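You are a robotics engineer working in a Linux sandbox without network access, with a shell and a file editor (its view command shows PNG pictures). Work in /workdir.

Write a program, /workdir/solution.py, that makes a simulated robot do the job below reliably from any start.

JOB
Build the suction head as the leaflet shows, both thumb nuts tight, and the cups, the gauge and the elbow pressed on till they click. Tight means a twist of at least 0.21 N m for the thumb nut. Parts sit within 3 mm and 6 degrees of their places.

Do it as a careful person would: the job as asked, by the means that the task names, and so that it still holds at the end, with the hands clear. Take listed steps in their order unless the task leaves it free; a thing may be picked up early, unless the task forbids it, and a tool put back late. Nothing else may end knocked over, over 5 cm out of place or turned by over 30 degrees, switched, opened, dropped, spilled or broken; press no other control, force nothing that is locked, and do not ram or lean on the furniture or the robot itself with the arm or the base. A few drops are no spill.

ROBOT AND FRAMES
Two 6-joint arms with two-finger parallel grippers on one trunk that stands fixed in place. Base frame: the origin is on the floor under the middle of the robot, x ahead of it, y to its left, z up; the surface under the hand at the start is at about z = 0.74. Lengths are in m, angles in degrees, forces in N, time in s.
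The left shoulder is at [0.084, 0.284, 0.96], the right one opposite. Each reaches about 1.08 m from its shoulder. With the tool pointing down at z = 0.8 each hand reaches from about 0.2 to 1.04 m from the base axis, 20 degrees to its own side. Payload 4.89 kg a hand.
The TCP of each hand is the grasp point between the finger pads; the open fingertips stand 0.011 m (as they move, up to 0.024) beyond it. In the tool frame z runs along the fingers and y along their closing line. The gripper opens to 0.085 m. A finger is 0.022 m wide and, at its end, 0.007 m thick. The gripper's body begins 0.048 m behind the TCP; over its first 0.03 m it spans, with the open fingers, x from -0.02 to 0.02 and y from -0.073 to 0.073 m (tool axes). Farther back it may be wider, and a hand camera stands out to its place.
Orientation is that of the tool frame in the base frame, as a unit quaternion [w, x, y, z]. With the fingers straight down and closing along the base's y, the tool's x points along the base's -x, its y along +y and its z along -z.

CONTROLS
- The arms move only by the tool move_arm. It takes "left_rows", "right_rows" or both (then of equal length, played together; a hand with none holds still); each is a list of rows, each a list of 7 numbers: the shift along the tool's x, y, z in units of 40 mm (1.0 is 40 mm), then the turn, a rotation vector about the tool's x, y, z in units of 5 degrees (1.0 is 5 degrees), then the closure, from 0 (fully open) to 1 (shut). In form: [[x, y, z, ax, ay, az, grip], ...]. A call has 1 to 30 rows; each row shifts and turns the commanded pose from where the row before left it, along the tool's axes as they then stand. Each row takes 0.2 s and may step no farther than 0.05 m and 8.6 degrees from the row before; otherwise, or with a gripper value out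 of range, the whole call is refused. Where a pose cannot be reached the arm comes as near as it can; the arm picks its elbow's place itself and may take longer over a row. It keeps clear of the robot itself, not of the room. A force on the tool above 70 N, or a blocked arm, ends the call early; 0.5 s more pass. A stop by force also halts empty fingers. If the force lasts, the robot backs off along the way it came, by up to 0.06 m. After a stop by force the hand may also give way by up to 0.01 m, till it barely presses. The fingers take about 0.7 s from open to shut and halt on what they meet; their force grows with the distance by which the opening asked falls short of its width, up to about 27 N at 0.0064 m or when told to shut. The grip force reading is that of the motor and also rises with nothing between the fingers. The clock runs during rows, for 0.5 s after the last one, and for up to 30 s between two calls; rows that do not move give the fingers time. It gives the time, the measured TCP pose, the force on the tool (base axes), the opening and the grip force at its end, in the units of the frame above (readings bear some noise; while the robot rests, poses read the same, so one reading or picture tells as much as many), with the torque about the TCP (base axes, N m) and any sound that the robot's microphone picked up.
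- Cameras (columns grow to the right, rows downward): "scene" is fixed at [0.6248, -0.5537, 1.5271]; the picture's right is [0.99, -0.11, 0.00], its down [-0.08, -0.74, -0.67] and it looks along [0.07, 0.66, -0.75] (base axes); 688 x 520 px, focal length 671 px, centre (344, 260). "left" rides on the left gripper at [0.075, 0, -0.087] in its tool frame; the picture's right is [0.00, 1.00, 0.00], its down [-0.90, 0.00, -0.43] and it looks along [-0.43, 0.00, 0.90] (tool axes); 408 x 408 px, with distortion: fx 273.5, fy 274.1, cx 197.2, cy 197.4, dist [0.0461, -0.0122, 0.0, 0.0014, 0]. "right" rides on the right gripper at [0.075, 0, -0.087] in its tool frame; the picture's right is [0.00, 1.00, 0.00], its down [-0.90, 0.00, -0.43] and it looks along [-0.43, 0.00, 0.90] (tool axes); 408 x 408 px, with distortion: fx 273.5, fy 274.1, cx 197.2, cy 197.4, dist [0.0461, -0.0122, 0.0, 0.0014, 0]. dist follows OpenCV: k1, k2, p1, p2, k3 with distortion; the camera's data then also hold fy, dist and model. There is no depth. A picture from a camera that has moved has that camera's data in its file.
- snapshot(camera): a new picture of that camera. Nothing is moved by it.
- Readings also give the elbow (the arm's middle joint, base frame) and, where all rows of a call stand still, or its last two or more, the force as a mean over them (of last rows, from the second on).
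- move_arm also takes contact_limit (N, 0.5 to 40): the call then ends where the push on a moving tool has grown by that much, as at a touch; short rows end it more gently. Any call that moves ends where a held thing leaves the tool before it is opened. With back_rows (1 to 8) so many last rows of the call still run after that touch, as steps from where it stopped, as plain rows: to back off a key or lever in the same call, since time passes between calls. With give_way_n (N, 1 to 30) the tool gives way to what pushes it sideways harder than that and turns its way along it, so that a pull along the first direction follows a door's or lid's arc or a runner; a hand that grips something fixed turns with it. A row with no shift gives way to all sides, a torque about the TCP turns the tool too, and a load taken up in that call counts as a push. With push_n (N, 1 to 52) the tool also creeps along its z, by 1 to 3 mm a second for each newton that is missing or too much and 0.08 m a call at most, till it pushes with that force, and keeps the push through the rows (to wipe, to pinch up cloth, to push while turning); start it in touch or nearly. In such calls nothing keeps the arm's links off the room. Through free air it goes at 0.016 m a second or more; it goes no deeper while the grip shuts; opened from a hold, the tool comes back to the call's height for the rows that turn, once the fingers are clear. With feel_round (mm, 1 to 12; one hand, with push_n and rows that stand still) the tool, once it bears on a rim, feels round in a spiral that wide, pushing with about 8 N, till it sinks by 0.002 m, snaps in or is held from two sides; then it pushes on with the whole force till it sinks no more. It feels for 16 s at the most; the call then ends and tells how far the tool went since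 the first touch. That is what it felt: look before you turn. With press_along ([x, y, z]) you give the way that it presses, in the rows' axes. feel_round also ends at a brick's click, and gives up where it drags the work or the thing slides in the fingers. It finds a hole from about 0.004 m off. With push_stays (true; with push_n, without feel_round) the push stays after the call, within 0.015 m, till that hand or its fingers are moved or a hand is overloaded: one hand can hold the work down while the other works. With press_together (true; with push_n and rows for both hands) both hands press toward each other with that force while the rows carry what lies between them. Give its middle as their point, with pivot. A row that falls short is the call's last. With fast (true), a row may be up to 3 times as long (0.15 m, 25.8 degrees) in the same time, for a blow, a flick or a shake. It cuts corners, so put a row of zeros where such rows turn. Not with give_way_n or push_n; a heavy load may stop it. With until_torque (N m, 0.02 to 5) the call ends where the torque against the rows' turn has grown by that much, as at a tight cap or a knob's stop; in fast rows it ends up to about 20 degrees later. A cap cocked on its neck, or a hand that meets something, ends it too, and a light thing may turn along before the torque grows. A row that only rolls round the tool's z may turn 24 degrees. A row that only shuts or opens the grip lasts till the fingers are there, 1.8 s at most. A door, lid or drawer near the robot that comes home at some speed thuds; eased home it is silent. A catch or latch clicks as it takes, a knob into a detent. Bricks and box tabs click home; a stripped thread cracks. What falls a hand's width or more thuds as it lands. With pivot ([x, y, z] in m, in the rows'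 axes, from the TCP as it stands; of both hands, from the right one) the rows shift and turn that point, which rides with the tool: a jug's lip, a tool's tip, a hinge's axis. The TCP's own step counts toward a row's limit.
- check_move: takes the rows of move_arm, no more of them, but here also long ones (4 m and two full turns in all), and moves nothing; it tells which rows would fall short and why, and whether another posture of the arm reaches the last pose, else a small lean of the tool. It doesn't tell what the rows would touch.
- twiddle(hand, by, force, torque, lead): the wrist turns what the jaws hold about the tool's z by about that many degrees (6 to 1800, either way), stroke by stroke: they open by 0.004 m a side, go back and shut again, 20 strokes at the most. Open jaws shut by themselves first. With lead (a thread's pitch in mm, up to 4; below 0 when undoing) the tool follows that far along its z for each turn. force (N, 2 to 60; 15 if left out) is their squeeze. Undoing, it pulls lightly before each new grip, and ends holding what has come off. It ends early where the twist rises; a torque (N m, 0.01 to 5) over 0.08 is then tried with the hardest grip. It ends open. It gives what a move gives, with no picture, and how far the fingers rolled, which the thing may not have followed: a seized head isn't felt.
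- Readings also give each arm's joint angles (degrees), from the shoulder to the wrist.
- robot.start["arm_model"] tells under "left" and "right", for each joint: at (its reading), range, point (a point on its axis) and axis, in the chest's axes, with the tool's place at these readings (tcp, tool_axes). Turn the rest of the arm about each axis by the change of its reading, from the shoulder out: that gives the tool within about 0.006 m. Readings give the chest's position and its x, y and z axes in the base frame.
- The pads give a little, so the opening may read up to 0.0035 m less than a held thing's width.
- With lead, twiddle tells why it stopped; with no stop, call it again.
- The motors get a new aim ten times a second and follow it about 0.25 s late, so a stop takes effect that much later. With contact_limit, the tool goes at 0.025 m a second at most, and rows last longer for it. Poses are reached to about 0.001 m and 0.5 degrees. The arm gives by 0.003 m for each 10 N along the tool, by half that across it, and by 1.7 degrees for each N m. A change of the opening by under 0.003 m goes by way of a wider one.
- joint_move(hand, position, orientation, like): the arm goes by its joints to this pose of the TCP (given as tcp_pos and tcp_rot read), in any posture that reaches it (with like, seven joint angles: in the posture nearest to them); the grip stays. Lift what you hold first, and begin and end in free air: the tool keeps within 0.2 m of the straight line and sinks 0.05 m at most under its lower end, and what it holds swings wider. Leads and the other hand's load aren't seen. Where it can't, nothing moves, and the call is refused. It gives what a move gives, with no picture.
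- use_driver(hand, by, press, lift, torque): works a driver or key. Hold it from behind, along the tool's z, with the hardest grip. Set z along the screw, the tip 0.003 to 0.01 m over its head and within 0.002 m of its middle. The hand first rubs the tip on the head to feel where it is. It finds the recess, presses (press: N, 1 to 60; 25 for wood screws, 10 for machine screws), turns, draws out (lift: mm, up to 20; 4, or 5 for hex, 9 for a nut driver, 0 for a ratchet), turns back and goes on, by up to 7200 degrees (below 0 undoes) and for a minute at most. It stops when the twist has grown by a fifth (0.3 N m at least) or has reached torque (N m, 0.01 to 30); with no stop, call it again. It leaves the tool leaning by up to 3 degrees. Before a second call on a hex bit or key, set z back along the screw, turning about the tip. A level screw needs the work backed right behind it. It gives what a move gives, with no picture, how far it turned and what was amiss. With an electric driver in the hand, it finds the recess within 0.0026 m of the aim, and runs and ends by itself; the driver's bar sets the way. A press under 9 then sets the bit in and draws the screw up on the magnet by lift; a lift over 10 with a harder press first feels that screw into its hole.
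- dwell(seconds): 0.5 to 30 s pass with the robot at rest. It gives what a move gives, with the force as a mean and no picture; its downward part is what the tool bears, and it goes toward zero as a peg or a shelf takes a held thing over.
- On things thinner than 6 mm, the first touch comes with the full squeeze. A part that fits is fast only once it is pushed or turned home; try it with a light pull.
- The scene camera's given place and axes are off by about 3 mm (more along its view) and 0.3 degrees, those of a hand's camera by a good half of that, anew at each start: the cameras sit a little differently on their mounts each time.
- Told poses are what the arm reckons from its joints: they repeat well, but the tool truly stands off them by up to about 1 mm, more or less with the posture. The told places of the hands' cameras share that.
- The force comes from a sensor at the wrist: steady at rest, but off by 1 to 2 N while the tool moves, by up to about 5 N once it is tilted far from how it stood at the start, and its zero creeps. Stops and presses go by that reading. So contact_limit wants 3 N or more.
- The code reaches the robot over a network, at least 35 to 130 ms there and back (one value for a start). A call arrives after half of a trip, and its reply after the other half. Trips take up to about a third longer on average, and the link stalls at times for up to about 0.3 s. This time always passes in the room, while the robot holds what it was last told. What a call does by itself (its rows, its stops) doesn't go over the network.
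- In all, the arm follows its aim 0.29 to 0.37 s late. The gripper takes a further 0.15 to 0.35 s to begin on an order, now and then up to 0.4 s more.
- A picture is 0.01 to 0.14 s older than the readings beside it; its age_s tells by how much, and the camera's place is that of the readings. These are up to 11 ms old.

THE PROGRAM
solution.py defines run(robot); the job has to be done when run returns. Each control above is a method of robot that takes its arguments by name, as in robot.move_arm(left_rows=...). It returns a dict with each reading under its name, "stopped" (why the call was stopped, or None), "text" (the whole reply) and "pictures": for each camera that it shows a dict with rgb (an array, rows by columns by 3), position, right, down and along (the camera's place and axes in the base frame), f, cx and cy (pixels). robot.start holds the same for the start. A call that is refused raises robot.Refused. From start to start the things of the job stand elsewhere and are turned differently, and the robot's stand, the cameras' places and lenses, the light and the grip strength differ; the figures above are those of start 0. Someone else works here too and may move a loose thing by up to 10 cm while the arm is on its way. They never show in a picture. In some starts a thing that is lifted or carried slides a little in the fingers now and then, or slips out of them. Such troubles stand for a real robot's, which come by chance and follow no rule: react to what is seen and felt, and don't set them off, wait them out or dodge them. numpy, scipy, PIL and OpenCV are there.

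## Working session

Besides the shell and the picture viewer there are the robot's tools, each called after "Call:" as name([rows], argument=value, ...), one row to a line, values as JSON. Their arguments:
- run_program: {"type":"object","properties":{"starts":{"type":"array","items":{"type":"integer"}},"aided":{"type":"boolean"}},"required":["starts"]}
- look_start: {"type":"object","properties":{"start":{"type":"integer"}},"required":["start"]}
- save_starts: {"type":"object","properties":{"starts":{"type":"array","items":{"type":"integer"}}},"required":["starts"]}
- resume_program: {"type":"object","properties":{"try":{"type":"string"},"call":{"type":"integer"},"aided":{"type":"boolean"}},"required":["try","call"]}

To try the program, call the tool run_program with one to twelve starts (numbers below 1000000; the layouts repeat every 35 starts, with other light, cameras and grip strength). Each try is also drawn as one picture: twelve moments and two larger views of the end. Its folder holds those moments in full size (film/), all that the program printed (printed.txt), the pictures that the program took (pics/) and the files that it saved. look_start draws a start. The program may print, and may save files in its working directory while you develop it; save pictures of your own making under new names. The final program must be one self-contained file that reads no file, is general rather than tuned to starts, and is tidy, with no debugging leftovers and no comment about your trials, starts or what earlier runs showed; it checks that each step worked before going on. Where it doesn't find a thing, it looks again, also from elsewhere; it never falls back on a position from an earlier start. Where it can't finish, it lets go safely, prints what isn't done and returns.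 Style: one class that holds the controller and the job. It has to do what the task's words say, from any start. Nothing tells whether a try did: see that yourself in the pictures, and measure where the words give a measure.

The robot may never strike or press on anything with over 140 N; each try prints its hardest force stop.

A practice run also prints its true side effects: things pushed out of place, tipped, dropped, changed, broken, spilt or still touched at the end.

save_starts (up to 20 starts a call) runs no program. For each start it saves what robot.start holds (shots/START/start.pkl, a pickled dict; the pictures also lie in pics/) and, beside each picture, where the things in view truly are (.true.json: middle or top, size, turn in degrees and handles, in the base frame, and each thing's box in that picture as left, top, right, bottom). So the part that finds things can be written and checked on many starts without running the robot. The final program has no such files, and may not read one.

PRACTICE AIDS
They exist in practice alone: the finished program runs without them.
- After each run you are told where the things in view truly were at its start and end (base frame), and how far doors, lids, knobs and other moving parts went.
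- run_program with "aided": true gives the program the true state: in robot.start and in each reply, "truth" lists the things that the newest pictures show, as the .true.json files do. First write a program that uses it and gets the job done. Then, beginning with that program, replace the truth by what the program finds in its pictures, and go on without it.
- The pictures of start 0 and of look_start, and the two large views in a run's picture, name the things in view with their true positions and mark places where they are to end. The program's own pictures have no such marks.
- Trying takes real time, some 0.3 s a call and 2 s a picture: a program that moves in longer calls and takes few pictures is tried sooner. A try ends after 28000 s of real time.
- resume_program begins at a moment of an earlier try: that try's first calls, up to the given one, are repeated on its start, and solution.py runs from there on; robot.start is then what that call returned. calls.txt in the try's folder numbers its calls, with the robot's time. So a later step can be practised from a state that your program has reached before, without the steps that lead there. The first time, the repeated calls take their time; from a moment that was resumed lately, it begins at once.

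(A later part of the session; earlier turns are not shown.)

```bash
cd /workdir && sed -n 418,580p src/60_job.py; cat dev/debug.py; cat dev/mk.py dev/ed.py
```

```text
    def insert(self, board, place, slide):
        """Slides the part into or onto its place, feeling for the way in if it lands on the rim."""
        self.line_up(board, place, slide)
        goal = chain(board.pose, place)
        deep = {"nut": 9.5 * MM, "cup": 7 * MM}.get(self.held.kind, 6 * MM)
        height = self.lower(goal)
        for _ in range(3):
            if height < deep:
                return
            self.stand(2, push_n=8, feel_round=4, press_along=(-self.tool()[1][2]).tolist())
            before, height = height, self.held_pose()[0][2] - goal[0][2]
            if height > before - 1.5 * MM:
                break
            if height > deep:
                height = self.lower(shifted(self.held_pose(), -height * Z))
        if height > deep:
            raise RuntimeError(f"the {self.held.kind} did not go in")

    def press_home(self):
        for force in (12, 25, 40, 52):
            if not self.clicked:
                self.stand(8, push_n=force, press_along=(-self.tool()[1][2]).tolist())
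        if not self.clicked:
            raise RuntimeError(f"the {self.held.kind} did not click")

    def deliver(self, target):
        """Takes the part in the hand to the target, and leaves it there."""
        held, self.clicked = self.held, False
        _, pose = best_placing(self.hand, held.hold, held.width, target, obstacle_points(self.things), self.roll())
        if pose is None:
            raise RuntimeError(f"the {held.kind} can not be put down as it is held")
        if target.board:
            place = chain(inverse(target.board.pose), pose)
            self.insert(target.board, place, target.slide)
        else:
            self.travel(chain(shifted(pose, 20 * MM * Z), inverse(held.hold)))
            if self.lower(pose, limit=4) > 12 * MM:
                self.outdated = True
                raise RuntimeError("something lies where a part was to be put down")
        if target.seat and held.kind in CLICKING:
            self.press_home()
        if target.seat and held.kind == "nut":
            self.screw_down(place)
        thing = self.release()
        if target.seat:
            self.confirm(thing, place, [self.look_at(middle_of(thing))])

    def arc(self, centre, step, most=360):
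        """Poses that take the hand clockwise round an upright axis, as far as it can go."""
        tool, points, poses = self.tool(), obstacle_points(self.things), []
        for degrees in np.arange(1, most // abs(step) + 1) * step:
            spin = turn(-Z, degrees)
            pose = centre + spin @ (tool[0] - centre), spin @ tool[1]
            if not reaches(self.hand, pose) or clearance(self.hand, pose, 0.036, points) < 0:
                break
            poses.append(pose)
        return poses

    def twist(self):
        """The wrist's moment about the upright through the nut."""
        force, moment = (np.array(self.reading[self.hand + name]) for name in ("_wrist_force", "_moment"))
        return (moment + np.cross(-15 * MM * self.tool()[1][:, 2], force))[2]

    def screw_down(self, place):
        """Turns the nut in the hand down its stud, stroke by stroke, till the wrist feels it tight."""
        held, manifold = self.held, self.the("manifold")
        to_go = min(self.held_pose()[0][2] - chain(manifold.pose, place)[0][2], 7.5 * MM) / PITCH * 360
        self.held = None
        while to_go > -900:
            self.set_opening(held.width + 9 * MM)
            self.stand(1)
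            centre = chain(manifold.pose, place)[0]
            back = self.arc(centre, -20) or [self.tool()]
            self.follow(back + back[-1:], fast=True)
            self.refit(manifold, [self.picture()])
            centre = chain(manifold.pose, place)[0]
            nut = centre + max(0, to_go - 120) / 360 * PITCH * Z
            for above in (3 * MM, 0):
                self.shift(nut + above * Z - chain(self.tool(), held.hold)[0])
            idle = self.twist()
            self.set_opening(0)
            self.stand(1)
            if abs(self.gap() - held.width) > 4 * MM:
                raise RuntimeError("the nut is not between the fingers")
            step = 20 if to_go > 250 else 6
            stroke = self.arc(centre, step, to_go - 200 if to_go > 250 else 360)
            if not stroke:
                raise RuntimeError("the hand has no room to turn the nut")
            to_go -= step * len(stroke)
            if self.follow(stroke, fast=step > 8, until_torque=0.1):
                for _ in range(30):
                    self.stand(2, until_torque=0.1)
                    if self.twist() - idle > TIGHT:
                        self.held = held
                        return
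                    self.follow(self.arc(centre, 1, 2), until_torque=0.3)
        raise RuntimeError("the nut did not come tight")

    def confirm(self, thing, place, views):
        """Checks in the views that a part sits at its place, and notes it as seated if so."""
        manifold, thing.seat = self.the("manifold"), None
        self.refit(manifold, views)
        goal, views = chain(manifold.pose, place), [knowing(view, self.all_but(thing)) for view in views]
        fits = [fit_pose(thing.model, shifted(goal, z * MM * Z), views, freedoms([Z, views[0].tool[1][:, 1]]))
                for z in range(0, PARTS[thing.kind].slide + 3, 4)]
        merit, thing.pose = max(((support(thing.model, fit, views), fit) for fit in fits), key=first)
        if merit < 0.3:
            self.outdated = True
            raise RuntimeError(f"the {thing.kind} is not to be seen at its place")
        if length(thing.pose[0] - goal[0]) > 2.8 * MM:
            raise RuntimeError(f"the {thing.kind} is not down on its seat")
        thing.seat, thing.pose = place, goal

    # ------------------------------------------------------------ the job

    def install(self, kind, seat):
        """Gets one part to its seat, by as many moves as that takes."""
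        self.failures = 0
        for _ in range(16):
            try:
                if self.outdated:
                    self.survey()
                target = self.target_for_load(seat) if self.held else self.fetch(kind, seat)
                self.deliver(target)
                if target.seat:
                    return True
            except (RuntimeError, self.robot.Refused) as trouble:
                print(f"Trying again: {trouble}.")
                self.failures += 1
                self.back_off()
                if self.failures > 7:
                    break
        return False

    def target_for_load(self, seat):
        """Where to go with a part that is still in the hand after something went wrong."""
        thing, points = thing_at(self.held.kind, self.held_pose()), obstacle_points(self.things)
        targets = [self.upright_target(thing), self.table_target(thing, [thing.pose[1]])]
        if seat and (self.failures % 3 or thing.kind == "bar"):
            targets.insert(0, self.seat_target(thing.kind, seat))
        return next((target for target in targets
                     if best_placing(self.hand, self.held.hold, self.held.width, target, points, 0)[1]), targets[-1])

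    def back_off(self):
        try:
            self.rise(max(0, TABLE + 0.17 - self.tool()[0][2]))
        except (RuntimeError, self.robot.Refused) as trouble:
            print(f"While backing off: {trouble}.")

    def build(self):
        for done, (kind, seat) in enumerate(LEAFLET):
            if not self.install(kind, seat):
                print("Not done:", ", ".join(kind for kind, _ in LEAFLET[done:]))
                break
        self.use(None)


def run(robot):
    SuctionHeadBuilder(robot).build()


# ======== dev-only instrumentation
import pickle, time, traceback, zlib
np.set_printoptions(precision=4, suppress=True, linewidth=200, legacy="1.25")
_LOG = open("log.txt", "w", buffering=1); _SHOTS = open("views.pkl", "wb"); _N = [0]; _T0 = time.time()
_B = SuctionHeadBuilder
def _log(self, *a): print(f"[{_CALLS[0]} t{self.reading['t']:.0f} r{time.time()-_T0:.0f}]", *a, file=_LOG)
_CALLS = [0]
def _desc(t): return f"{t.kind}({t.merit:.2f} {np.round(middle_of(t),4)} tilt{tilt_of(t.pose):.0f})"
def _wrap(name, before=None, after=None):
    f = getattr(_B, name)
    def g(self, *a, **k):
        c = before(self, *a, **k) if before else None
        r = f(self, *a, **k)
        if after: after(self, r, c, *a, **k)
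        return r
    setattr(_B, name, g)
def _state(self):
    return dict(things=[(t.kind, t.pose, t.seat, t.merit) for t in self.things], table=self.table, mounts=dict(self.mounts), hand=self.hand,
                closure=dict(self.closure), held=self.held and {k: v for k, v in vars(self.held).items() if k != "model"}, call=_CALLS[0])
def _pic(self, v, c, hand=None):
    pickle.dump(dict(n=_N[0], rgb=zlib.compress(v.rgb.astype(np.uint8).tobytes(), 1), shape=v.rgb.shape, lens=v.lens, dist=v.dist, cam=v.hand, tool=v.tool,
                     gap=self.gap(v.hand), state=_state(self), truth=_TRUTH[0]), _SHOTS); _SHOTS.flush(); _N[0] += 1
_TRUTH = [None]
_wrap("picture", after=_pic)
_wrap("survey", after=lambda s, r, c: _log(s, "SURVEY v%d" % _N[0], " ".join(f"{t.kind}:{t.merit:.2f}" + (f"/{tilt_of(t.pose):.0f}" if tilt_of(t.pose) > 1 else "") for t in s.things if t.kind in PARTS and not t.seat), _desc(s.the("manifold"))))
_wrap("calibrate", lambda s, h, v: s.mounts[h], lambda s, r, c, h, v: _log(s, "mount", h, s.mounts[h][0] / MM, "moved", (s.mounts[h][0] - c[0]) / MM, turn_vector(s.mounts[h][1] @ c[1].T).round(2), s.the("manifold").pose[0]))
_wrap("examine", lambda s, p: list(s.things), lambda s, r, c, p: _log(s, " examine v%d" % _N[0], s.hand, r and _desc(r), r and ((middle_of(r) - p) / MM).round(1), "new:", [_desc(t) for t in s.things if t is not r and not any(t is o for o in c)]))
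_wrap("examine_bar", after=lambda s, r, c: _log(s, " examine bar v%d" % _N[0], r and _desc(r), round(_SUP[0], 2)))
_wrap("next_move", after=lambda s, r, c, t, seat: _log(s, " move", r[0] and f"{r[0].hand} cost {r[0].cost:.2f} lean {lean_of(r[0].tool[1]):.0f}->{r[0].lean:.0f} open {r[0].opening:.3f}", "to", "seat" if r[1].seat else "rack" if r[1].board else "table"))
_LK = []; _SUP = [0]; _support = support
def support(*a):
    _SUP[0] = _support(*a); _LK.append((_SUP[0] * (a[0] is not SHAPES['manifold']), a[1])); return _SUP[0]
def _mh(s, r, c, view, *a, **k):
    p = chain(view.tool, s.held.hold)
    _log(s, "  hold v%d" % (_N[0] - 1), "d", ((s.held.hold[0] - c[0]) / MM).round(2), turn_vector(s.held.hold[1] @ c[1].T).round(1), "sup %.2f gap %.1f" % (_support(s.held.model, p, [view]), s.gap() / MM))
_wrap("measure_hold", lambda s, *a, **k: s.held.hold, _mh)
_wrap("refit", lambda s, b, v: b.pose, lambda s, r, c, b, v: _log(s, "  refit v%d" % (_N[0] - 1), b.kind, ((b.pose[0] - c[0]) / MM).round(2)[:2], round(turn_vector(b.pose[1] @ c[1].T)[2], 2), "sup %.2f" % _SUP[0]))
_wrap("line_up", after=lambda s, r, c, b, p, h: _log(s, "  lined", ((s.held_pose()[0] - chain(b.pose, p)[0]) / MM).round(2), turn_vector(s.held_pose()[1] @ chain(b.pose, p)[1].T).round(2)))
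_wrap("lower", after=lambda s, r, c, g, *a, **k: _log(s, "  lowered", ((s.held_pose()[0] - g[0]) / MM).round(2), s.reading[s.hand + "_wrist_force"], "stop" if s.reading["stopped"] else ""))
def _cf(s, r, c, t, place, v):
    m, p = max(_LK, key=first); _log(s, " SEATED", t.kind, "%.2f" % m, ((p[0] - t.pose[0]) / MM).round(1))
_wrap("confirm", lambda *a: _LK.clear(), _cf)
def _pl(s, r, c, rows, **o):
    heard = [l for l in s.reading["text"].splitlines() if l.startswith("heard")]
    if heard or set(o) - {"contact_limit", "fast"}:
        _log(s, "   play", {k: v for k, v in o.items() if k not in ("press_along", "pivot")}, "went", ((s.tool()[0] - c[0]) / MM).round(1), "F", s.reading[s.hand + "_wrist_force"], "M", s.reading[s.hand + "_moment"][2], (s.reading["stopped"] or "")[:110], heard)
_wrap("play", lambda s, *a, **k: s.tool(), _pl)
def _bo(s):
    _log(s, "TROUBLE v%d" % _N[0], traceback.format_exc().strip().splitlines()[-1], [l.split(" in ")[-1] for l in traceback.format_exc().splitlines() if "File" in l and not l.endswith(" g")])
_wrap("back_off", _bo)
def _inst(s, kind, seat):
    k = [i for i, x in enumerate(LEAFLET) if x[1] is seat][0]
    _log(s, "== STEP", k, kind); pickle.dump(_state(s), open(f"state{k}.pkl", "wb"))
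    if k >= DEV.get("stop", 99): raise SystemExit
_wrap("install", _inst)
class _R:
    def __init__(s, r): s.r = r; s.start = r.start; s.Refused = r.Refused
    def __getattr__(s, n):
        def f(**k):
            _CALLS[0] += 1
            if time.time() - _T0 > DEV.get("limit", 5000): raise SystemExit
            r = getattr(s.r, n)(**k)
            if n == "snapshot": _TRUTH[0] = r.get("truth")
            return r
        return f
def run(robot):
    robot = _R(robot)
    try:
        if "state" in DEV:
            st = pickle.loads(DEV["state"]); _CALLS[0] = st["call"]
            robot.start = dict(robot.dwell(seconds=0.5), pictures={h: robot.snapshot(camera=h)["pictures"][h] for h in SIDES})
            b = _B(robot); b.outdated = False; b.table, b.mounts, b.hand, b.closure = st["table"], st["mounts"], st["hand"], st["closure"]
            for kind, pose, seat, merit in st["things"]:
                t = thing_at(kind, pose); t.seat = seat; t.merit = merit; b.things.append(t)
            inst = _B.install
            _B.install = lambda s, kind, seat: [i for i, x in enumerate(LEAFLET) if x[1] is seat][0] < DEV["step"] or inst(s, kind, seat)
        else:
            b = _B(robot)
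            if "only" in DEV:
                inst = _B.install
                _B.install = lambda s, kind, seat: [i for i, x in enumerate(LEAFLET) if x[1] is seat][0] not in DEV["only"] or inst(s, kind, seat)
        (experiment if "experiment" in globals() else _B.build)(b)
        _log(b, "END")
    except SystemExit: print("dev stop", file=_LOG)
    except Exception: print(traceback.format_exc(), file=_LOG)
"""python dev/mk.py [final] [stop=N] [only=[..]] [from=RUN:STEP] [add=file]"""
import sys,glob,pickle
src=''.join(open(f).read() for f in sorted(glob.glob('/workdir/src/*.py')))
if 'final' not in sys.argv:
    D={};add=''
    for a in sys.argv[1:]:
        k,v=a.split('=',1)
        if k=='from':
            r,st=v.split(':'); D['state']=open(f'/workdir/runs/{r}/state{st}.pkl','rb').read(); D['step']=int(st); print('resume at call',pickle.loads(D['state'])['call'])
        elif k=='add': add+='\n'+open(v).read()
        else: D[k]=eval(v)
    src+=f'\nDEV={D!r}\n'+open('/workdir/dev/debug.py').read()+add
compile(src,'s','exec'); open('/workdir/solution.py','w').write(src); print(len(src.splitlines()),'lines')
def sub(f,*pairs):
    p='/workdir/'+f; s=open(p).read()
    for a,b in zip(pairs[::2],pairs[1::2]):
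        assert s.count(a)==1,(f,s.count(a),a[:70]); s=s.replace(a,b)
    open(p,'w').write(s)
def block(f,start,end,new):
    p='/workdir/'+f; s=open(p).read(); a=s.index(start); b=s.index(end,a+1) if end else len(s)
    open(p,'w').write(s[:a]+new+s[b:])
G,V,F,A,GR,J,D='src/10_geometry.py','src/20_vision.py','src/30_finding.py','src/40_arms.py','src/50_grasps.py','src/60_job.py','dev/debug.py'
```

```bash
cd /workdir && cat src/40_arms.py src/50_grasps.py
```

```text
# ---------------------------------------------------------------- the arms

SIDES = {"left": 1, "right": -1}
SHOULDERS = {hand: np.array([0.06, 0.42 * side, 0.96]) for hand, side in SIDES.items()}
UPPER_ARM, FOREARM, WRIST_ASIDE, WRIST_LINK, WRIST_TO_TCP = 0.425, 0.392, 0.134, 0.1, 0.242
LONGEST_SPAN, ROLL_LIMIT, WIDE_OPEN = 0.811, 165, 0.085
CAMERA = np.array([0.075, 0, -0.087])


def wrist_of(hand, position, pointing):
    """The wrist's middle, the direction of the link before it, and the normal of the arm's plane."""
    wrist = position - WRIST_TO_TCP * pointing
    x, y, _ = wrist - SHOULDERS[hand]
    swing = np.arctan2(y, x) + SIDES[hand] * np.arcsin(min(1, WRIST_ASIDE / np.hypot(x, y)))
    normal = np.array([-np.sin(swing), np.cos(swing), 0])
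    return wrist, unit(np.cross(pointing, normal)), normal


def tool_pose(hand, position, pointing, roll):
    x = turn(pointing, roll) @ -wrist_of(hand, position, pointing)[1]
    return position, np.array([x, np.cross(pointing, x), pointing]).T


def posture(hand, tool):
    """The reach to spare, the roll of the last joint, and points along wrist and forearm."""
    wrist, outward, normal = wrist_of(hand, tool[0], tool[1][:, 2])
    bend = wrist - WRIST_LINK * outward
    end = bend + SIDES[hand] * WRIST_ASIDE * normal
    span = length(end - SHOULDERS[hand])
    inward = (SHOULDERS[hand] - end) / span
    rise = np.arccos(min(1, (span ** 2 + FOREARM ** 2 - UPPER_ARM ** 2) / (2 * span * FOREARM)))
    to_elbow = turn(normal, np.degrees(rise)) @ inward
    return Record(spare=LONGEST_SPAN - span, roll=-heading(-outward @ tool[1]), inward=inward,
                  links=np.array([wrist, bend, (bend + end) / 2, end, end + 0.1 * to_elbow,
                                  end + 0.2 * to_elbow]))


def reaches(hand, tool, rise=0.0):
    """Whether the hand gets to this pose and to the one so much above it."""
    low = posture(hand, tool)
    return abs(low.roll) < ROLL_LIMIT and 0 < low.spare < 0.6 and (
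        rise == 0 or posture(hand, shifted(tool, rise * Z)).spare > 0)


def in_reach(hand, tool):
    """The pose, drawn toward the shoulder if it lies beyond the arm's reach."""
    arm = posture(hand, tool)
    return shifted(tool, max(0, -arm.spare) * arm.inward * [1.1, 1.1, 0])


def way_between(hand, start, goal, pace=1.0):
    """Poses, a row apart, from one pose to another with the last joint inside its range."""
    rolls = posture(hand, start).roll, posture(hand, goal).roll

    def pose_at(share):
        return in_reach(hand, tool_pose(hand, start[0] + share * (goal[0] - start[0]),
                                        unit(start[1][:, 2] + share * (goal[1][:, 2] - start[1][:, 2])),
                                        rolls[0] + share * (rolls[1] - rolls[0])))

    marks = [start] + [pose_at(share) for share in np.arange(1, 6) / 6] + [goal]
    rows = max(max(length(b[0] - a[0]) / 0.045, length(turn_vector(a[1].T @ b[1])) / 8)
               for a, b in zip(marks, marks[1:]))
    count = 1 + int(6 * rows / pace)
    return [pose_at(k / count) for k in range(1, count)] + [goal]


def obstacle_points(things):
    """Points on the things and in the space under them."""
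    points = np.concatenate([carry(thing.pose, thing.model.cloud) for thing in things] + [np.zeros((1, 3))])
    points = np.concatenate([points - k * 12 * MM * Z for k in range(5)])
    points = points[points[:, 2] > TABLE + MM]
    points = points[np.argsort(-points[:, 2])]
    cells = (points / [2 * MM, 2 * MM, 6 * MM]).round() @ [1e8, 1e4, 1]
    return points[np.unique(cells, return_index=True)[1]]


def clearance(hand, tool, gap, points, load=None):
    """The least room (at most 30 mm) that hand, load and arm leave to the table and the points."""
    boxes = hand_blocks(gap) * MM
    boxes[4:] += [[-2 * MM], [2 * MM]]
    if load is not None:
        boxes = np.r_[boxes, [[load.min(0), load.max(0)]]]
    lowest = (boxes * tool[1][2]).min(1).sum(1) + tool[0][2]
    if lowest.min() < TABLE + 0.9 * MM:
        return lowest.min() - TABLE - 0.9 * MM
    points = points[points[:, 2] > lowest.min() - 0.9 * MM]
    links = posture(hand, tool).links
    high = points[points[:, 2] > links[:, 2].min() - 0.1][::3]
    room = min(links[:, 2].min() - TABLE, length(high[:, None] - links).min(initial=1)) - 0.07
    local = carry(inverse(tool), points)
    local = local[((local > boxes[:, 0].min(0) - 0.03) & (local < boxes[:, 1].max(0) + 0.03)).all(1), None]
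    return np.maximum(boxes[:, 0] - local, local - boxes[:, 1]).max(2).min(initial=min(room, 0.03))


def viewpoint(hand, point, spot, roll, gap, points, load=None):
    """A free pose near this roll in which the point lies at the spot, or beyond it on its ray."""
    outward = unit((point - SHOULDERS[hand]) * [1, 1, 0])
    options = itertools.product((0, 10, 20, 30, 40, 50), range(-180, 180, 20), (1, 1.2, 1.45, 1.8, 2.3))
    for lean, spin, farther in sorted(options, key=lambda o: o[0] + 0.4 * abs(o[1]) + 70 * o[2]):
        pointing = turn(np.cross(outward, Z), lean) @ -Z
        axes = tool_pose(hand, point, pointing, roll + spin)[1]
        tool = point - axes @ (CAMERA + farther * (np.array(spot) - CAMERA)), axes
        if reaches(hand, tool) and clearance(hand, tool, gap, points, load) > 16 * MM:
            return tool
    return None


# ---------------------------------------------------------------- grasps

def lean_of(axes):
    return angle(axes[:, 2], -Z)


def tilt_of(pose):
    return angle(pose[1][:, 2], Z)


def same_looking(kind):
    """The turns about its own axis that leave a part as it was."""
    return [turn(Z, spin) for spin in range(0, 360, {"elbow": 360, "bar": 180}.get(kind, 15))]


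@lru_cache(maxsize=None)
def grips(kind):
    """Each way to close on a part: the tool's axes and the point between the pads, in its frame."""
    middle = np.mean(PARTS[kind].band)
    width = {"stem": 8, "sleeve": 16, "nut": 27.4, "cup": 28, "gauge": 40}.get(kind)
    if kind == "elbow":
        sides = [(0, 0, 0, 14), (180, 0, 0, 14), (90, 0, 7.15, 28.3), (270, 0, 7.15, 28.3)]
    elif kind == "bar":
        sides = [(0, cant, x, 24) for cant in range(-15, 16, 3) for x in (-44, 0, 44)]
    else:
        sides = [(0, 0, 0, width)]
    return [Record(axes=turn(Z, spin) @ turn(X, cant) @ FINGERS_DOWN @ turn(Y, pitch), width=width * MM,
                   point=np.array([x, 0, middle]) * MM, cost=(cant / 7) ** 2 + abs(x) / 50)
            for spin, cant, x, width in sides for pitch in range(-180, 180, 5)]


def tool_on_part(kind, grip, floors):
    """The tool's pose in the part's frame that gives the pads the most of the part's band.

    floors are pairs (up, height) that the fingertips must keep above. Gives (contact 0..1, pose).
    """
    part = PARTS[kind]
    aside, depth = np.mgrid[-10:10.1:1, -4:16:0.5].reshape(2, -1, 1) * MM
    tips = grip.point + aside * grip.axes[:, 0] + depth * grip.axes[:, 2]
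    band = grip.point * [1, 1, 0] + np.linspace(*part.band, 13)[:, None] * MM * Z
    local = (band - tips[:, None]) @ grip.axes
    within = np.minimum(11 * MM - abs(local[..., 0]), -local[..., 2]) / MM
    contact = np.minimum(1, within.clip(0, 1).mean(1) * max(1.1, np.ptp(part.band) / 14))
    for up, height in floors:
        corner = abs(up @ grip.axes) @ [11 * MM, grip.width / 2 + 12 * MM, 0]
        contact[tips @ up - corner < height] = 0
    best = np.argmax(contact - 10 * abs(aside[:, 0]) - 8 * abs(grip.point[2] - depth[:, 0] - part.tip * MM))
    return contact[best], (tips[best] - fingertip(grip.width) * grip.axes[:, 2], grip.axes)


def tightness(room):
    return np.inf if room < 0.5 * MM else 2 * max(0, 1 - room / (9 * MM)) ** 2


def best_placing(hand, hold, width, target, points, roll):
    """The easiest of the target's poses for a part held like this: (cost, pose)."""
    options, best = [], (np.inf, None)
    for cost, pose in target.poses:
        tool = chain(pose, inverse(hold))
        lean = lean_of(tool[1])
        if lean < target.lean + 2 and reaches(hand, tool, target.slide + 20 * MM):
            options.append((cost + target.care * (lean / 30) ** 2
                            + abs(posture(hand, tool).roll - roll) / 1000, pose, tool))
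    for cost, pose, tool in sorted(options, key=first):
        if cost > best[0] - 0.05:
            break
        cost += tightness(clearance(hand, tool, width + 8 * MM, points))
        if cost < best[0] and target.leads_on(pose):
            best = cost, pose
    return best


def best_grasp(thing, ground, target, points, rolls, doubt):
    """The easiest grasp with which either hand gets the thing to the target, or None."""
    position, axes = thing.pose
    if thing.kind not in ("elbow", "bar") and 3 < tilt_of(thing.pose) < 177:
        axes = turn(Z, heading(axes[:, 2])) @ turn(Y, tilt_of(thing.pose))
    ups = np.unique([pose[1][2].round(3) for _, pose in target.poses], axis=0)
    poses = [(position, axes @ spin) for spin in same_looking(thing.kind)]
    options, placings, best = [], {}, Record(cost=np.inf)
    for grip, up in itertools.product(grips(thing.kind), ups):
        end_lean = angle(-grip.axes[:, 2], up)
        for pose in poses if end_lean < target.lean + 1 else ():
            rough = chain(pose, (grip.point - 15 * MM * grip.axes[:, 2], grip.axes))
            for hand in SIDES if lean_of(rough[1]) < 61 else ():
                arm = posture(hand, rough)
                if arm.spare > -0.01:
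                    cost = (grip.cost + (lean_of(rough[1]) / 30) ** 2 + abs(arm.roll - rolls[hand]) / 1000
                            + doubt * np.random.rand())
                    options.append((cost + target.care * (end_lean / 30) ** 2, cost, hand, pose, grip, up))
    for least, cost, hand, pose, grip, up in sorted(options, key=first):
        if least > best.cost - 0.05:
            break
        end_floor = (PARTS[thing.kind].lowest * MM if target.board
                     else (thing.model.corners @ up).min() + 2 * MM)
        contact, on_part = tool_on_part(thing.kind, grip, [(pose[1][2], ground + 2 * MM - position[2]),
                                                           (up, end_floor)])
        tool = chain(pose, on_part)
        if contact < 0.45 or not reaches(hand, tool, 0.05):
            continue
        key = hand, id(grip), on_part[0].tobytes()
        if key not in placings:
            placings[key] = best_placing(hand, inverse(on_part), grip.width, target, points, 0)[0]
        cost += placings[key] + 3 * (1 - contact)
        for slack in (7 * MM, 4 * MM) if cost < best.cost else ():
            total = cost + 0.5 * (slack < 5 * MM) + tightness(min(
                clearance(hand, tool, grip.width + extra, points) for extra in (0, 2 * slack)))
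            if total < best.cost:
                best = Record(cost=total, hand=hand, tool=tool, pose=pose, grip=grip,
                              opening=grip.width + 2 * slack, lean=angle(-grip.axes[:, 2], up))
    return best if best.cost < np.inf else None


def free_spots(points, table, count=3):
    """Bare places on the table that both hands reach, the best first."""
    cells = grid((0.64, 0, TABLE), 0.2, 0.3, 0.01).reshape(-1, 3)
    room = np.minimum(cKDTree(points[:, :2]).query(cells[:, :2])[0], from_edge(table, cells) - 0.035)
    farthest = np.max([length((cells - shoulder)[:, :2]) for shoulder in SHOULDERS.values()], axis=0)
    merit = (np.minimum(room, 0.08) + 3 * np.minimum(room, 0.035) - np.maximum(farthest - 0.85, 0)
             - 0.05 * length(cells - cells.mean(0)))
    spots = []
    for _ in range(count):
        spots.append(cells[merit.argmax()])
        merit[(length(cells - spots[-1]) < 0.06) | (room < 0.035)] -= 1
    return spots
```

```bash
cd /workdir && cat src/20_vision.py src/30_finding.py
```

```text
# ---------------------------------------------------------------- measuring in pictures

BOARDS = ["plate", "rack", "manifold", "bar"]


def make_view(picture):
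    u, _, vt = np.linalg.svd(np.array([picture[k] for k in ("right", "down", "along")], float).T)
    lens = np.array([[picture["f"], 0, picture["cx"]],
                     [0, picture.get("fy", picture["f"]), picture["cy"]], [0, 0, 1.0]])
    rgb = np.asarray(picture["rgb"], np.float32)
    dist = np.array(picture.get("dist", np.zeros(5)), float)
    pixels = np.mgrid[:rgb.shape[1], :rgb.shape[0]].T.reshape(-1, 1, 2).astype(np.float32)
    flat = cv2.undistortPoints(pixels, lens, dist).reshape(*rgb.shape[:2], 2)
    return Record(rgb=rgb, eye=np.array(picture["position"], float), axes=u @ vt, lens=lens, dist=dist,
                  rays=unit(np.dstack([flat, np.ones(rgb.shape[:2], np.float32)])),
                  depth=np.full(rgb.shape[:2], 9, np.float32), ground=np.ones(rgb.shape[:2], np.uint8))


def project(view, points):
    local = (np.asarray(points) - view.eye) @ view.axes
    x, y = np.moveaxis(np.clip(local[..., :2] / np.maximum(local[..., 2:], 1e-3), -1.6, 1.6), -1, 0)
    k1, k2, p1, p2, k3 = view.dist
    r2 = x * x + y * y
    near = np.minimum(r2, 1.5)
    gain = 1 + near * (k1 + near * (k2 + near * k3))
    bent = np.stack([x * gain + 2 * p1 * x * y + p2 * (r2 + 2 * x * x),
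                     y * gain + 2 * p2 * x * y + p1 * (r2 + 2 * y * y)], -1)
    return bent * view.lens.diagonal()[:2] + view.lens[:2, 2]


def sample(image, pixels):
    pixels = np.asarray(pixels, np.float32)
    return cv2.remap(image, pixels[..., 0], pixels[..., 1], cv2.INTER_LINEAR,
                     borderMode=cv2.BORDER_REPLICATE)


def lookup(image, pixels):
    """The image at the nearest pixels, and zero along and beyond its border."""
    height, width = image.shape
    u, v = np.moveaxis(np.round(pixels).astype(int), -1, 0)
    inside = (u > 2) & (v > 2) & (u < width - 3) & (v < height - 3)
    return inside * image[v.clip(0, height - 1), u.clip(0, width - 1)]


def in_sight(view, points):
    return length(points - view.eye) < lookup(view.depth, project(view, points)) + 6 * MM


def silhouette(view, model, pose):
    mask = np.zeros(view.depth.shape, np.uint8)
    for body in model.bodies:
        outline = cv2.convexHull((project(view, carry(pose, body)) * 16).astype(np.int32))
        cv2.fillConvexPoly(mask, outline, 1, cv2.LINE_8, 4)
    return mask


def disc(radius):
    return cv2.getStructuringElement(cv2.MORPH_ELLIPSE, (2 * radius + 1,) * 2)


def knowing(view, things):
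    """The view with these things drawn into its maps.

    depth tells how far one sees at each pixel. ground is 1 where that should be the table, a
    number of its own on the top of each board, and 0 on the rest of what is known.
    """
    depth, ground = np.full_like(view.depth, 9), np.zeros_like(view.ground)
    for thing in things:
        eye = carry(inverse(thing.pose), view.eye)
        for body, planes in zip(thing.model.bodies, thing.model.planes):
            pixels = project(view, carry(thing.pose, body)).astype(int)
            margin = 2 + np.ptp(pixels, axis=0).max() // 4
            (u0, v0), (u1, v1) = np.maximum([pixels.min(0) - margin, pixels.max(0) + margin], 0)
            window = np.s_[v0:v1, u0:u1] if margin < 80 else np.s_[:, :]
            normals = (planes[:, :3] @ thing.pose[1].T @ view.axes).astype(np.float32)
            rate = np.tensordot(normals, view.rays[window], (1, 2)) + np.float32(1e-12)
            cut = -(planes[:, :3] @ eye + planes[:, 3]).astype(np.float32)[:, None, None] / rate
            enter, leave = np.where(rate < 0, cut, 0).max(0), np.where(rate > 0, cut, 9).min(0)
            hit = (enter < leave) & (enter < depth[window])
            depth[window][hit], ground[window][hit] = enter[hit], 0
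            if thing.kind in BOARDS and body is thing.model.bodies[0]:
                ground[window][hit & (enter == cut[planes[:, 2].argmax()])] = 2 + BOARDS.index(thing.kind)
    depth = cv2.erode(depth, disc(3))
    ground = np.where(depth < view.depth + 6 * MM, cv2.erode(ground, disc(2)), view.ground)
    return Record(**{**vars(view), "depth": np.minimum(depth, view.depth),
                     "ground": np.where(depth < 9, ground, view.ground)})


def visible_edges(view, model, pose):
    """Points of the shape that show as edges: in its frame, in the picture, and their normals."""
    to_eye = carry(inverse(pose), view.eye) - model.points
    front1, front2 = (to_eye * model.n1).sum(1) > 0, (to_eye * model.n2).sum(1) > 0
    ids = np.flatnonzero((front1 != front2) | (model.crease & front1))
    for planes in model.planes:
        outside = model.points[ids] @ planes[:, :3].T + planes[:, 3] + 0.04 * MM
        rate = to_eye[ids] @ planes[:, :3].T + 1e-12
        cut = -outside / rate
        enter, leave = np.where(rate < 0, cut, 0).max(1), np.where(rate > 0, cut, 1).min(1)
        ids = ids[enter >= leave]
    ids = ids[in_sight(view, carry(pose, model.points[ids]))]
    pixels = project(view, carry(pose, model.points[ids]))
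    step = project(view, carry(pose, model.points[ids] + 0.1 * MM * model.along[ids])) - pixels
    return model.points[ids], pixels, unit(step[:, ::-1] * [1, -1])


def nearest_edges(view, pixels, normals, reach):
    """How far along each normal the picture has an edge (pixels), and how clear it is (0..1)."""
    steps = np.arange(-round(2 * reach) - 2, round(2 * reach) + 3) / 2
    line = pixels[:, None] + steps[:, None] * normals[:, None]
    aside = normals[:, None, ::-1] * [1, -1]
    profile = sum(sample(view.rgb, line + k * aside) for k in (-0.8, 0, 0.8)) / 3
    slope = length(profile[:, 2:] - profile[:, :-2])
    before, here, after = slope[:, :-2], slope[:, 1:-1], slope[:, 2:]
    clear = here ** 2 / (here ** 2 + (4 + 0.06 * profile[:, 2:-2].mean(2)) ** 2)
    worth = clear * here ** 0.3 * np.exp(-(steps[2:-2] / reach) ** 2)
    worth[(here < before) | (here < after)] = 0
    best = np.arange(len(pixels)), worth.argmax(1)
    bend = np.minimum(before[best] - 2 * here[best] + after[best], -1e-6)
    offset = steps[2:-2][best[1]] + np.clip(0.25 * (before[best] - after[best]) / bend, -0.5, 0.5)
    return offset, clear[best] * (worth[best] > 0)


def edge_terms(view, model, pose, reach):
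    """Each edge point: where it is, pixels across the edge for a metre's shift, miss, weight."""
    local, pixels, normals = visible_edges(view, model, pose)
    if len(local) < 4:
        return np.zeros((0, 3)), np.zeros((0, 3)), np.zeros(0), np.zeros(0)
    points = carry(pose, local)
    moved = project(view, points[:, None] + 1e-5 * EYE) - pixels[:, None]
    miss, clear = nearest_edges(view, pixels, normals, reach)
    weight = clear / (1 + (miss / (0.35 * reach)) ** 2) ** 1.5
    return points, (moved * normals[:, None]).sum(2) / 1e-5, miss, weight


def freedoms(shifts=(), turns=()):
    return np.array([[*v, 0, 0, 0] for v in shifts] + [[0, 0, 0, *v] for v in turns], float).T


ANY_WAY = freedoms(EYE, EYE)
LEVEL = freedoms(EYE, [Z])
SLIDING = freedoms([X, Y], [Z])


def fit_pose(model, pose, views, ways=ANY_WAY, reaches=(6, 5, 4, 3, 2.5, 2, 1.5, 1.5)):
    """Moves the pose in the given ways till the shape's edges lie on those of the pictures."""
    size = length(np.ptp(model.corners, axis=0)) / 2
    damping = ways.T @ np.diag([1, 1, 1] + [size ** 2] * 3) @ ways * 5e5
    for reach in reaches:
        middle = carry(pose, model.middle)
        points, gain, miss, weight = map(np.concatenate, zip(
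            *(edge_terms(view, model, pose, reach) for view in views)))
        slopes = np.c_[gain, np.cross(points - middle, gain)] @ ways
        step = ways @ np.linalg.solve(slopes.T * weight @ slopes + damping, slopes.T @ (weight * miss))
        rotation = cv2.Rodrigues(step[3:])[0]
        pose = middle + step[:3] + rotation @ (pose[0] - middle), rotation @ pose[1]
    return pose


def support(model, pose, views):
    """The share of the shape's edges that the pictures show at this pose."""
    weights = np.concatenate([edge_terms(view, model, pose, 3)[3] for view in views])
    return weights.sum() / (len(weights) + 5)


def fit_mount(model, pose, views):
    """Shift and turn of a hand camera (tool frame) with which all views of a thing on the table agree."""
    apparent = [fit_pose(model, slide_search(model, pose, [view], 12 * MM)[1], [view], LEVEL) for view in views]
    rough = np.linalg.lstsq(np.concatenate([np.c_[-view.tool[1], X, Y] for view in views]),
                            np.concatenate([seen[0] - pose[0] for seen in apparent]), rcond=0.05)[0]
    mount, pose = np.r_[rough[:3], 0, 0, 0], shifted(pose, np.r_[rough[3:], 0])
    prior = np.diag([0, 0, 1e14, 0] + [1 / 0.002 ** 2] * 3 + [1 / 0.004 ** 2] * 3) * 5
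    for reach in (6, 5, 4, 3, 2.5, 2, 1.5, 1.5):
        normal, right = prior + 1e-3 * np.eye(10), -prior @ np.r_[np.zeros(4), mount]
        for view in (remounted(view, mount) for view in views):
            points, gain, miss, weight = edge_terms(view, model, pose, reach)
            slopes = np.c_[gain, np.cross(points - pose[0], gain)[:, 2], -gain @ view.tool[1],
                           -np.cross(points - view.eye, gain) @ view.tool[1]]
            normal = normal + slopes.T * weight @ slopes
            right = right + slopes.T @ (weight * miss)
        step = np.linalg.solve(normal, right)
        pose = pose[0] + step[:3], turn(Z, np.degrees(step[3])) @ pose[1]
        mount += step[4:]
    return mount, pose


def remounted(view, mount):
    axes = view.tool[1]
    return Record(**{**vars(view), "eye": view.eye + axes @ mount[:3],
                     "axes": cv2.Rodrigues(axes @ mount[3:])[0] @ view.axes})


# ---------------------------------------------------------------- finding things

def colours(view):
    """Which pixels have the colour of the table, and of each kind of thing."""
    r, g, b = np.moveaxis(view.rgb + 5, -1, 0)
    green = (g > 1.22 * r) & (g > b)
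    lit = np.median(g[green]) if green.any() else 128
    orange = (r > 1.45 * g) & (r > 1.8 * b)
    brass = (r > 1.35 * b) & (g > 1.2 * b) & (r > 0.9 * g) & (r < 1.7 * g)
    blue = (b > 1.25 * g) & (b > 1.5 * r)
    dark = (np.maximum(r, g) < 0.6 * lit) & ~orange & ~blue
    pale = (r > 0.35 * lit) & (g < 1.5 * r) & (r < 1.6 * b)
    return {"table": green, "cup": orange, "stem": brass, "bar": blue, "nut": dark,
            "sleeve": pale, "gauge": pale | dark, "elbow": pale | blue}


def grid(middle, half_x, half_y, step):
    x, y = np.mgrid[-half_x:half_x + step / 2:step, -half_y:half_y + step / 2:step]
    return np.dstack([x, y, 0 * x]) + middle


def ground_height(things, points):
    """The height of the table, or of the board that lies there, under each point."""
    heights = np.full(np.shape(points)[:-1], TABLE)
    for board in (thing for thing in things if thing.kind in BOARDS):
        corner = board.model.bodies[0].max(0)
        over = (abs(carry(inverse(board.pose), points)) < corner)[..., :2].all(-1)
        heights = np.where(over, np.maximum(heights, board.pose[0][2] + corner[2]), heights)
    return heights


def slide_search(model, pose, views, radius, step=2 * MM):
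    """The level shift of the pose at which its edges meet the most contrast: (merit, pose)."""
    shifts = grid(np.zeros(3), radius, radius, step).reshape(-1, 3)
    middle, merit, count = carry(pose, model.middle), np.zeros(len(shifts)), 10
    for view in views:
        _, pixels, normals = visible_edges(view, model, pose)
        if len(pixels):
            some = np.s_[::len(pixels) // 60 + 1]
            at = pixels[some] + (project(view, middle + shifts) - project(view, middle))[:, None]
            across = normals[some] * max(1.2, 0.6 * step * view.lens[0, 0] / length(middle - view.eye))
            a, b = sample(view.rgb, at + across), sample(view.rgb, at - across)
            contrast = ((a - b) ** 2).sum(2)
            merit += (contrast / (contrast + (12 + 0.04 * (a + b).sum(2)) ** 2)).sum(1)
            count += at.shape[1]
    return merit.max() / count, shifted(pose, shifts[merit.argmax()])


def mostly(views, masks, points, least=1):
    """Whether each point falls on the mask in most of the views that tell, and whether any does."""
    pixels = [project(view, points) for view in views]
    seen = np.array([lookup(view.ground, at) > 0 for view, at in zip(views, pixels)])
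    hits = np.array([lookup(mask, at) for mask, at in zip(masks, pixels)])
    return (hits & seen).sum(0) >= np.maximum(least, 0.7 * seen.sum(0)), seen.any(0)


def find_table(views):
    """The edges of the table as rows (outward normal, offset)."""
    cells = grid((0.8, 0, TABLE), 0.46, 0.8, 4 * MM)
    green, _ = mostly(views, [view.colours["table"] for view in views], cells)
    labels = cv2.connectedComponents(cv2.medianBlur(np.uint8(green), 5))[1]
    largest = labels == 1 + np.bincount(labels.ravel())[1:].argmax()
    return ConvexHull(cells[largest][:, :2]).equations


def from_edge(table, points):
    return -(np.asarray(points)[..., :2] @ table[:, :2].T + table[:, 2]).max(-1)


def outline_guess(kind, views):
    """Where on the table a patch of the size of this large thing has bare table round it."""
    step, body = 4 * MM, SHAPES[kind].bodies[0]
    cells = grid((0.8, 0, TABLE + min(body[:, 2].max(), 16 * MM) / 2), 0.46, 0.76, step)
    filled, seen = mostly(views, [~view.colours["table"] for view in views], cells)
    filled, bare = np.float32(filled), np.float32(seen & ~filled)
    low, high, yaws = body.min(0)[:2], body.max(0)[:2], range(0, 180, 3)
    outer_low, outer_high = low - 12 * MM, high + 12 * MM
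    if kind == "leaflet":
        high[1] = outer_high[1] = 60 * MM
        yaws = range(-135, -44, 3)
    best, patch = (-1, None), grid(np.zeros(3), 0.24, 0.24, step)
    for yaw in yaws:
        local = (patch @ turn(Z, yaw))[..., :2]
        inside = ((local > low) & (local < high)).all(2)
        border = ((local > outer_low) & (local < outer_high)).all(2) & ~inside
        match = (cv2.filter2D(filled, -1, inside / inside.sum(), borderType=cv2.BORDER_CONSTANT) ** 2
                 * cv2.filter2D(bare, -1, border / border.sum(), borderType=cv2.BORDER_CONSTANT))
        if match.max() > best[0]:
            x, y, _ = cells.reshape(-1, 3)[match.argmax()]
            best = match.max(), (np.array([x, y, TABLE]), turn(Z, yaw))
    return best[1] if best[0] > 0.3 else None


def nearest_views(views, point, count):
    showing = [view for view in views if in_sight(view, point + 10 * MM * np.r_[EYE, -EYE[:2]]).sum() > 1]
    return sorted(showing, key=lambda view: length(view.eye - point))[:count]


def find_large(kind, views):
    """The pose of the manifold, the rack, the plate or the leaflet, or None."""
    guess, model = outline_guess(kind, views), SHAPES[kind]
    if guess is None:
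        return None
    views, found = nearest_views(views, guess[0], 6), []
    for flip in (0,) if kind == "leaflet" else (0, 180):
        tries = [slide_search(model, (guess[0], turn(Z, flip + yaw) @ guess[1]), views, 8 * MM)
                 for yaw in np.arange(-4.5, 5, 1.5)]
        pose = fit_pose(model, max(tries, key=first)[1], views, SLIDING)
        merit = support(model, pose, views)
        if kind == "rack":
            collars = carry(pose, [(x * MM, y * MM, 23 * MM) for x, y in RACK_HOLES])
            merit += np.mean([lookup(view.colours["stem"], project(view, collars)) for view in views])
        found.append((merit, pose))
    return max(found, key=first)[1]


def settle_bar(pose, views):
    """The bar's pose near this one: level, unless the pictures clearly say otherwise."""
    model = SHAPES["bar"]
    free = fit_pose(model, fit_pose(model, pose, views), views)
    level = fit_pose(model, (free[0], turn(Z, heading(free[1][:, 0]))), views, LEVEL)
    return level if support(model, level, views) > 0.88 * support(model, free, views) else free


def find_bar(views):
    """The pose of the bar, from the space that looks blue from all sides, or None."""
    layers = [grid((0.78, 0, TABLE + z * MM), 0.4, 0.7, 6 * MM) for z in range(3, 100, 7)]
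    blue = np.concatenate([cells[mostly(views, [view.colours["bar"] for view in views], cells, 2)[0]]
                           for cells in layers])
    if len(blue) < 40:
        return None
    lines = [(a, unit(b - a)) for a, b in np.random.default_rng(0).choice(blue, (200, 2))]
    blue = max((blue[(length(np.cross(blue - a, way)) < 16 * MM) & (length(blue - a) < 0.2)]
                for a, way in lines if way.any()), key=len)
    along = np.linalg.svd(blue - blue.mean(0), full_matrices=False)[2][0]
    along *= np.sign(along[1]) or 1
    middle = blue.mean(0) + along * np.percentile((blue - blue.mean(0)) @ along, (1, 99)).mean()
    axes = turn_onto(along * [1, 1, 0], along) @ turn(Z, heading(along))
    views = nearest_views(views, middle, 6)
    tries = [slide_search(SHAPES["bar"], (middle + z * MM * Z, axes @ turn(X, roll)), views, 8 * MM)
             for z in range(-11, 6, 4) for roll in range(-90, 90, 30)]
    return settle_bar(max(tries, key=first)[1], views)


def unexplained(view):
    """Pixels that differ from the table or the board that should show there; shadows do not."""
    odd = np.zeros(view.ground.shape, bool)
    for number in np.unique(view.ground[view.ground > 0]):
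        region = view.ground == number
        plain = region & (view.colours["table"] if number == 1 else ~view.colours["cup"])
        for _ in range(2):
            weight = plain.astype(np.float32)
            usual = cv2.blur(view.rgb * weight[..., None], (91, 91)) / (
                cv2.blur(weight, (91, 91))[..., None] + 1e-4) + 1
            shade = (view.rgb * usual).sum(2) / (usual ** 2).sum(2)
            shade = shade.clip(0.4, 1.25) if number == 1 else shade.clip(0.85, 1.02)
            differs = length(view.rgb - shade[..., None] * usual) > 0.17 * shade * length(usual) + 5
            plain = plain & ~differs
        odd |= region & differs
    odd = cv2.morphologyEx(np.uint8(odd), cv2.MORPH_CLOSE, disc(2))
    _, labels, sizes, _ = cv2.connectedComponentsWithStats(1 - odd, connectivity=4)
    return (odd > 0) | (sizes[labels, cv2.CC_STAT_AREA] < 400)


def resting_poses(kind, place, sunk):
    """Each way in which a part can lie with its thickest part over this place on the ground."""
    part, model = PARTS[kind], SHAPES[kind]
    attitudes = [turn(Y, tilt) for tilt in part.tilts]
    if kind == "elbow":
        attitudes += [turn(X, 90), turn(X, -90)]
    for attitude in attitudes:
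        height = -(model.corners @ attitude[2]).min()
        if sunk and part.spigot and attitude[2, 2] > 0.99:
            height = -12 * MM
        for yaw in range(0, 360, 360 if kind != "elbow" and abs(attitude[2, 2]) > 0.99 else 20):
            axes = turn(Z, yaw) @ attitude
            yield place - axes[:, 2] * [1, 1, 0] * part.thickest * MM + height * Z, axes


def likeness(kind, pose, views):
    """How well edges, colour and the bare ground round it agree with this part in this pose."""
    model, counts = SHAPES[kind], np.array([0, 10, 0, 10.0])
    for view in views:
        mask = silhouette(view, model, pose)
        wide = round(1 / length(carry(pose, model.middle) - view.eye)) + 1
        open_ground, tinted = view.ground > 0, view.colours[kind]
        inside = open_ground & (mask > 0)
        rim = open_ground & (cv2.dilate(mask, disc(wide)) > cv2.dilate(mask, disc(2)))
        counts += [(tinted[inside] * (0.3 + 0.7 * view.odd[inside])).sum(),
                   0.8 * inside.sum() + 0.2 * mask.sum(), (tinted & view.odd)[rim].sum(), rim.sum()]
    return support(model, pose, views) * counts[0] / counts[1] * (1 - counts[2] / counts[3]) ** 2


def identify(place, views, sunk):
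    """The part, and its pose, that best explains what lies at this place: (likeness, thing)."""
    patch = np.concatenate([grid(place + z * Z, 4 * MM, 4 * MM, 2 * MM) for z in (7 * MM, 30 * MM)])
    guesses, found = [], [(0, None)]
    for kind in PARTS.keys() - {"bar"}:
        tinted, odd = np.sum([[lookup(mask & (view.ground > 0), project(view, patch)).sum()
                               for mask in (view.odd & view.colours[kind], view.odd)] for view in views], 0)
        if tinted > 0.25 * odd:
            tries = [slide_search(SHAPES[kind], pose, views[:3], 8 * MM)
                     for pose in resting_poses(kind, place, sunk)]
            tries.sort(key=first, reverse=True)
            guesses += [(kind, pose) for k, (_, pose) in enumerate(tries)
                        if k < 4 or (kind != "elbow" and abs(pose[1][2, 2]) > 0.99)]
    for kind, pose in guesses:
        pose = fit_pose(SHAPES[kind], pose, views, SLIDING, (4, 3, 2, 1.5))
        found.append((likeness(kind, pose, views), thing_at(kind, pose)))
    for _, thing in sorted(found[1:], key=first)[-4:]:
        pose = fit_pose(thing.model, thing.pose, views, ANY_WAY, (6, 6, 5, 5, 4, 4, 3, 3, 2, 2, 1.5))
        if -2 * MM < carry(pose, thing.model.corners)[:, 2].min() - TABLE < place[2] - TABLE + 6 * MM:
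            found.append((0.88 * likeness(thing.kind, pose, views), thing_at(thing.kind, pose)))
    return max(found, key=first)


def beside(views, things):
    """The views with these things drawn in, and with what is left over marked as odd."""
    views = [knowing(view, things) for view in views]
    for view in views:
        view.odd = unexplained(view)
    return views


def find_parts(views, table, middle, half_x, half_y, things):
    """The small parts in this area that are not yet among the things."""
    views = beside(views, things)
    odd, places, found = [view.odd for view in views], [], []
    cells = grid(middle, half_x + 0.04, half_y + 0.04, 2 * MM)
    cells[..., 2] = ground_height(things, cells)
    on_table = from_edge(table, cells) > -4 * MM
    wanted = on_table & (abs(cells - middle)[..., :2] < (half_x, half_y)).all(2)
    for height, least in ((7 * MM, 1.3), (23 * MM, 2.8)):
        filled, seen = mostly(views, odd, cells + height * Z)
        clutter = cv2.dilate(cv2.erode(np.uint8(filled | ~on_table), disc(18)), disc(19))
        size = cv2.distanceTransform(np.uint8(filled > clutter), cv2.DIST_L2, 5)
        size = (size + cv2.GaussianBlur(size, (0, 0), 1)) / 2
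        peaks = wanted & (size >= least) & (size > cv2.dilate(size, disc(1)) - 0.5)
        places += [(s, p, height) for s, p in zip(size[peaks], cells[peaks])]
    tried = [np.zeros(3)]
    for _, place, height in sorted(places, key=first, reverse=True):
        if length(np.array(tried) - place).min() > 10 * MM and mostly(views, odd, place + height * Z)[0]:
            tried.append(place)
            near = nearest_views(views, place + 10 * MM * Z, 4)
            merit, thing = identify(place, near, place[2] > TABLE + 15 * MM) if near else (0, None)
            if merit > 0.2:
                thing.merit = merit
                found.append(thing)
                views = [knowing(view, [thing]) for view in views]
    return found
```

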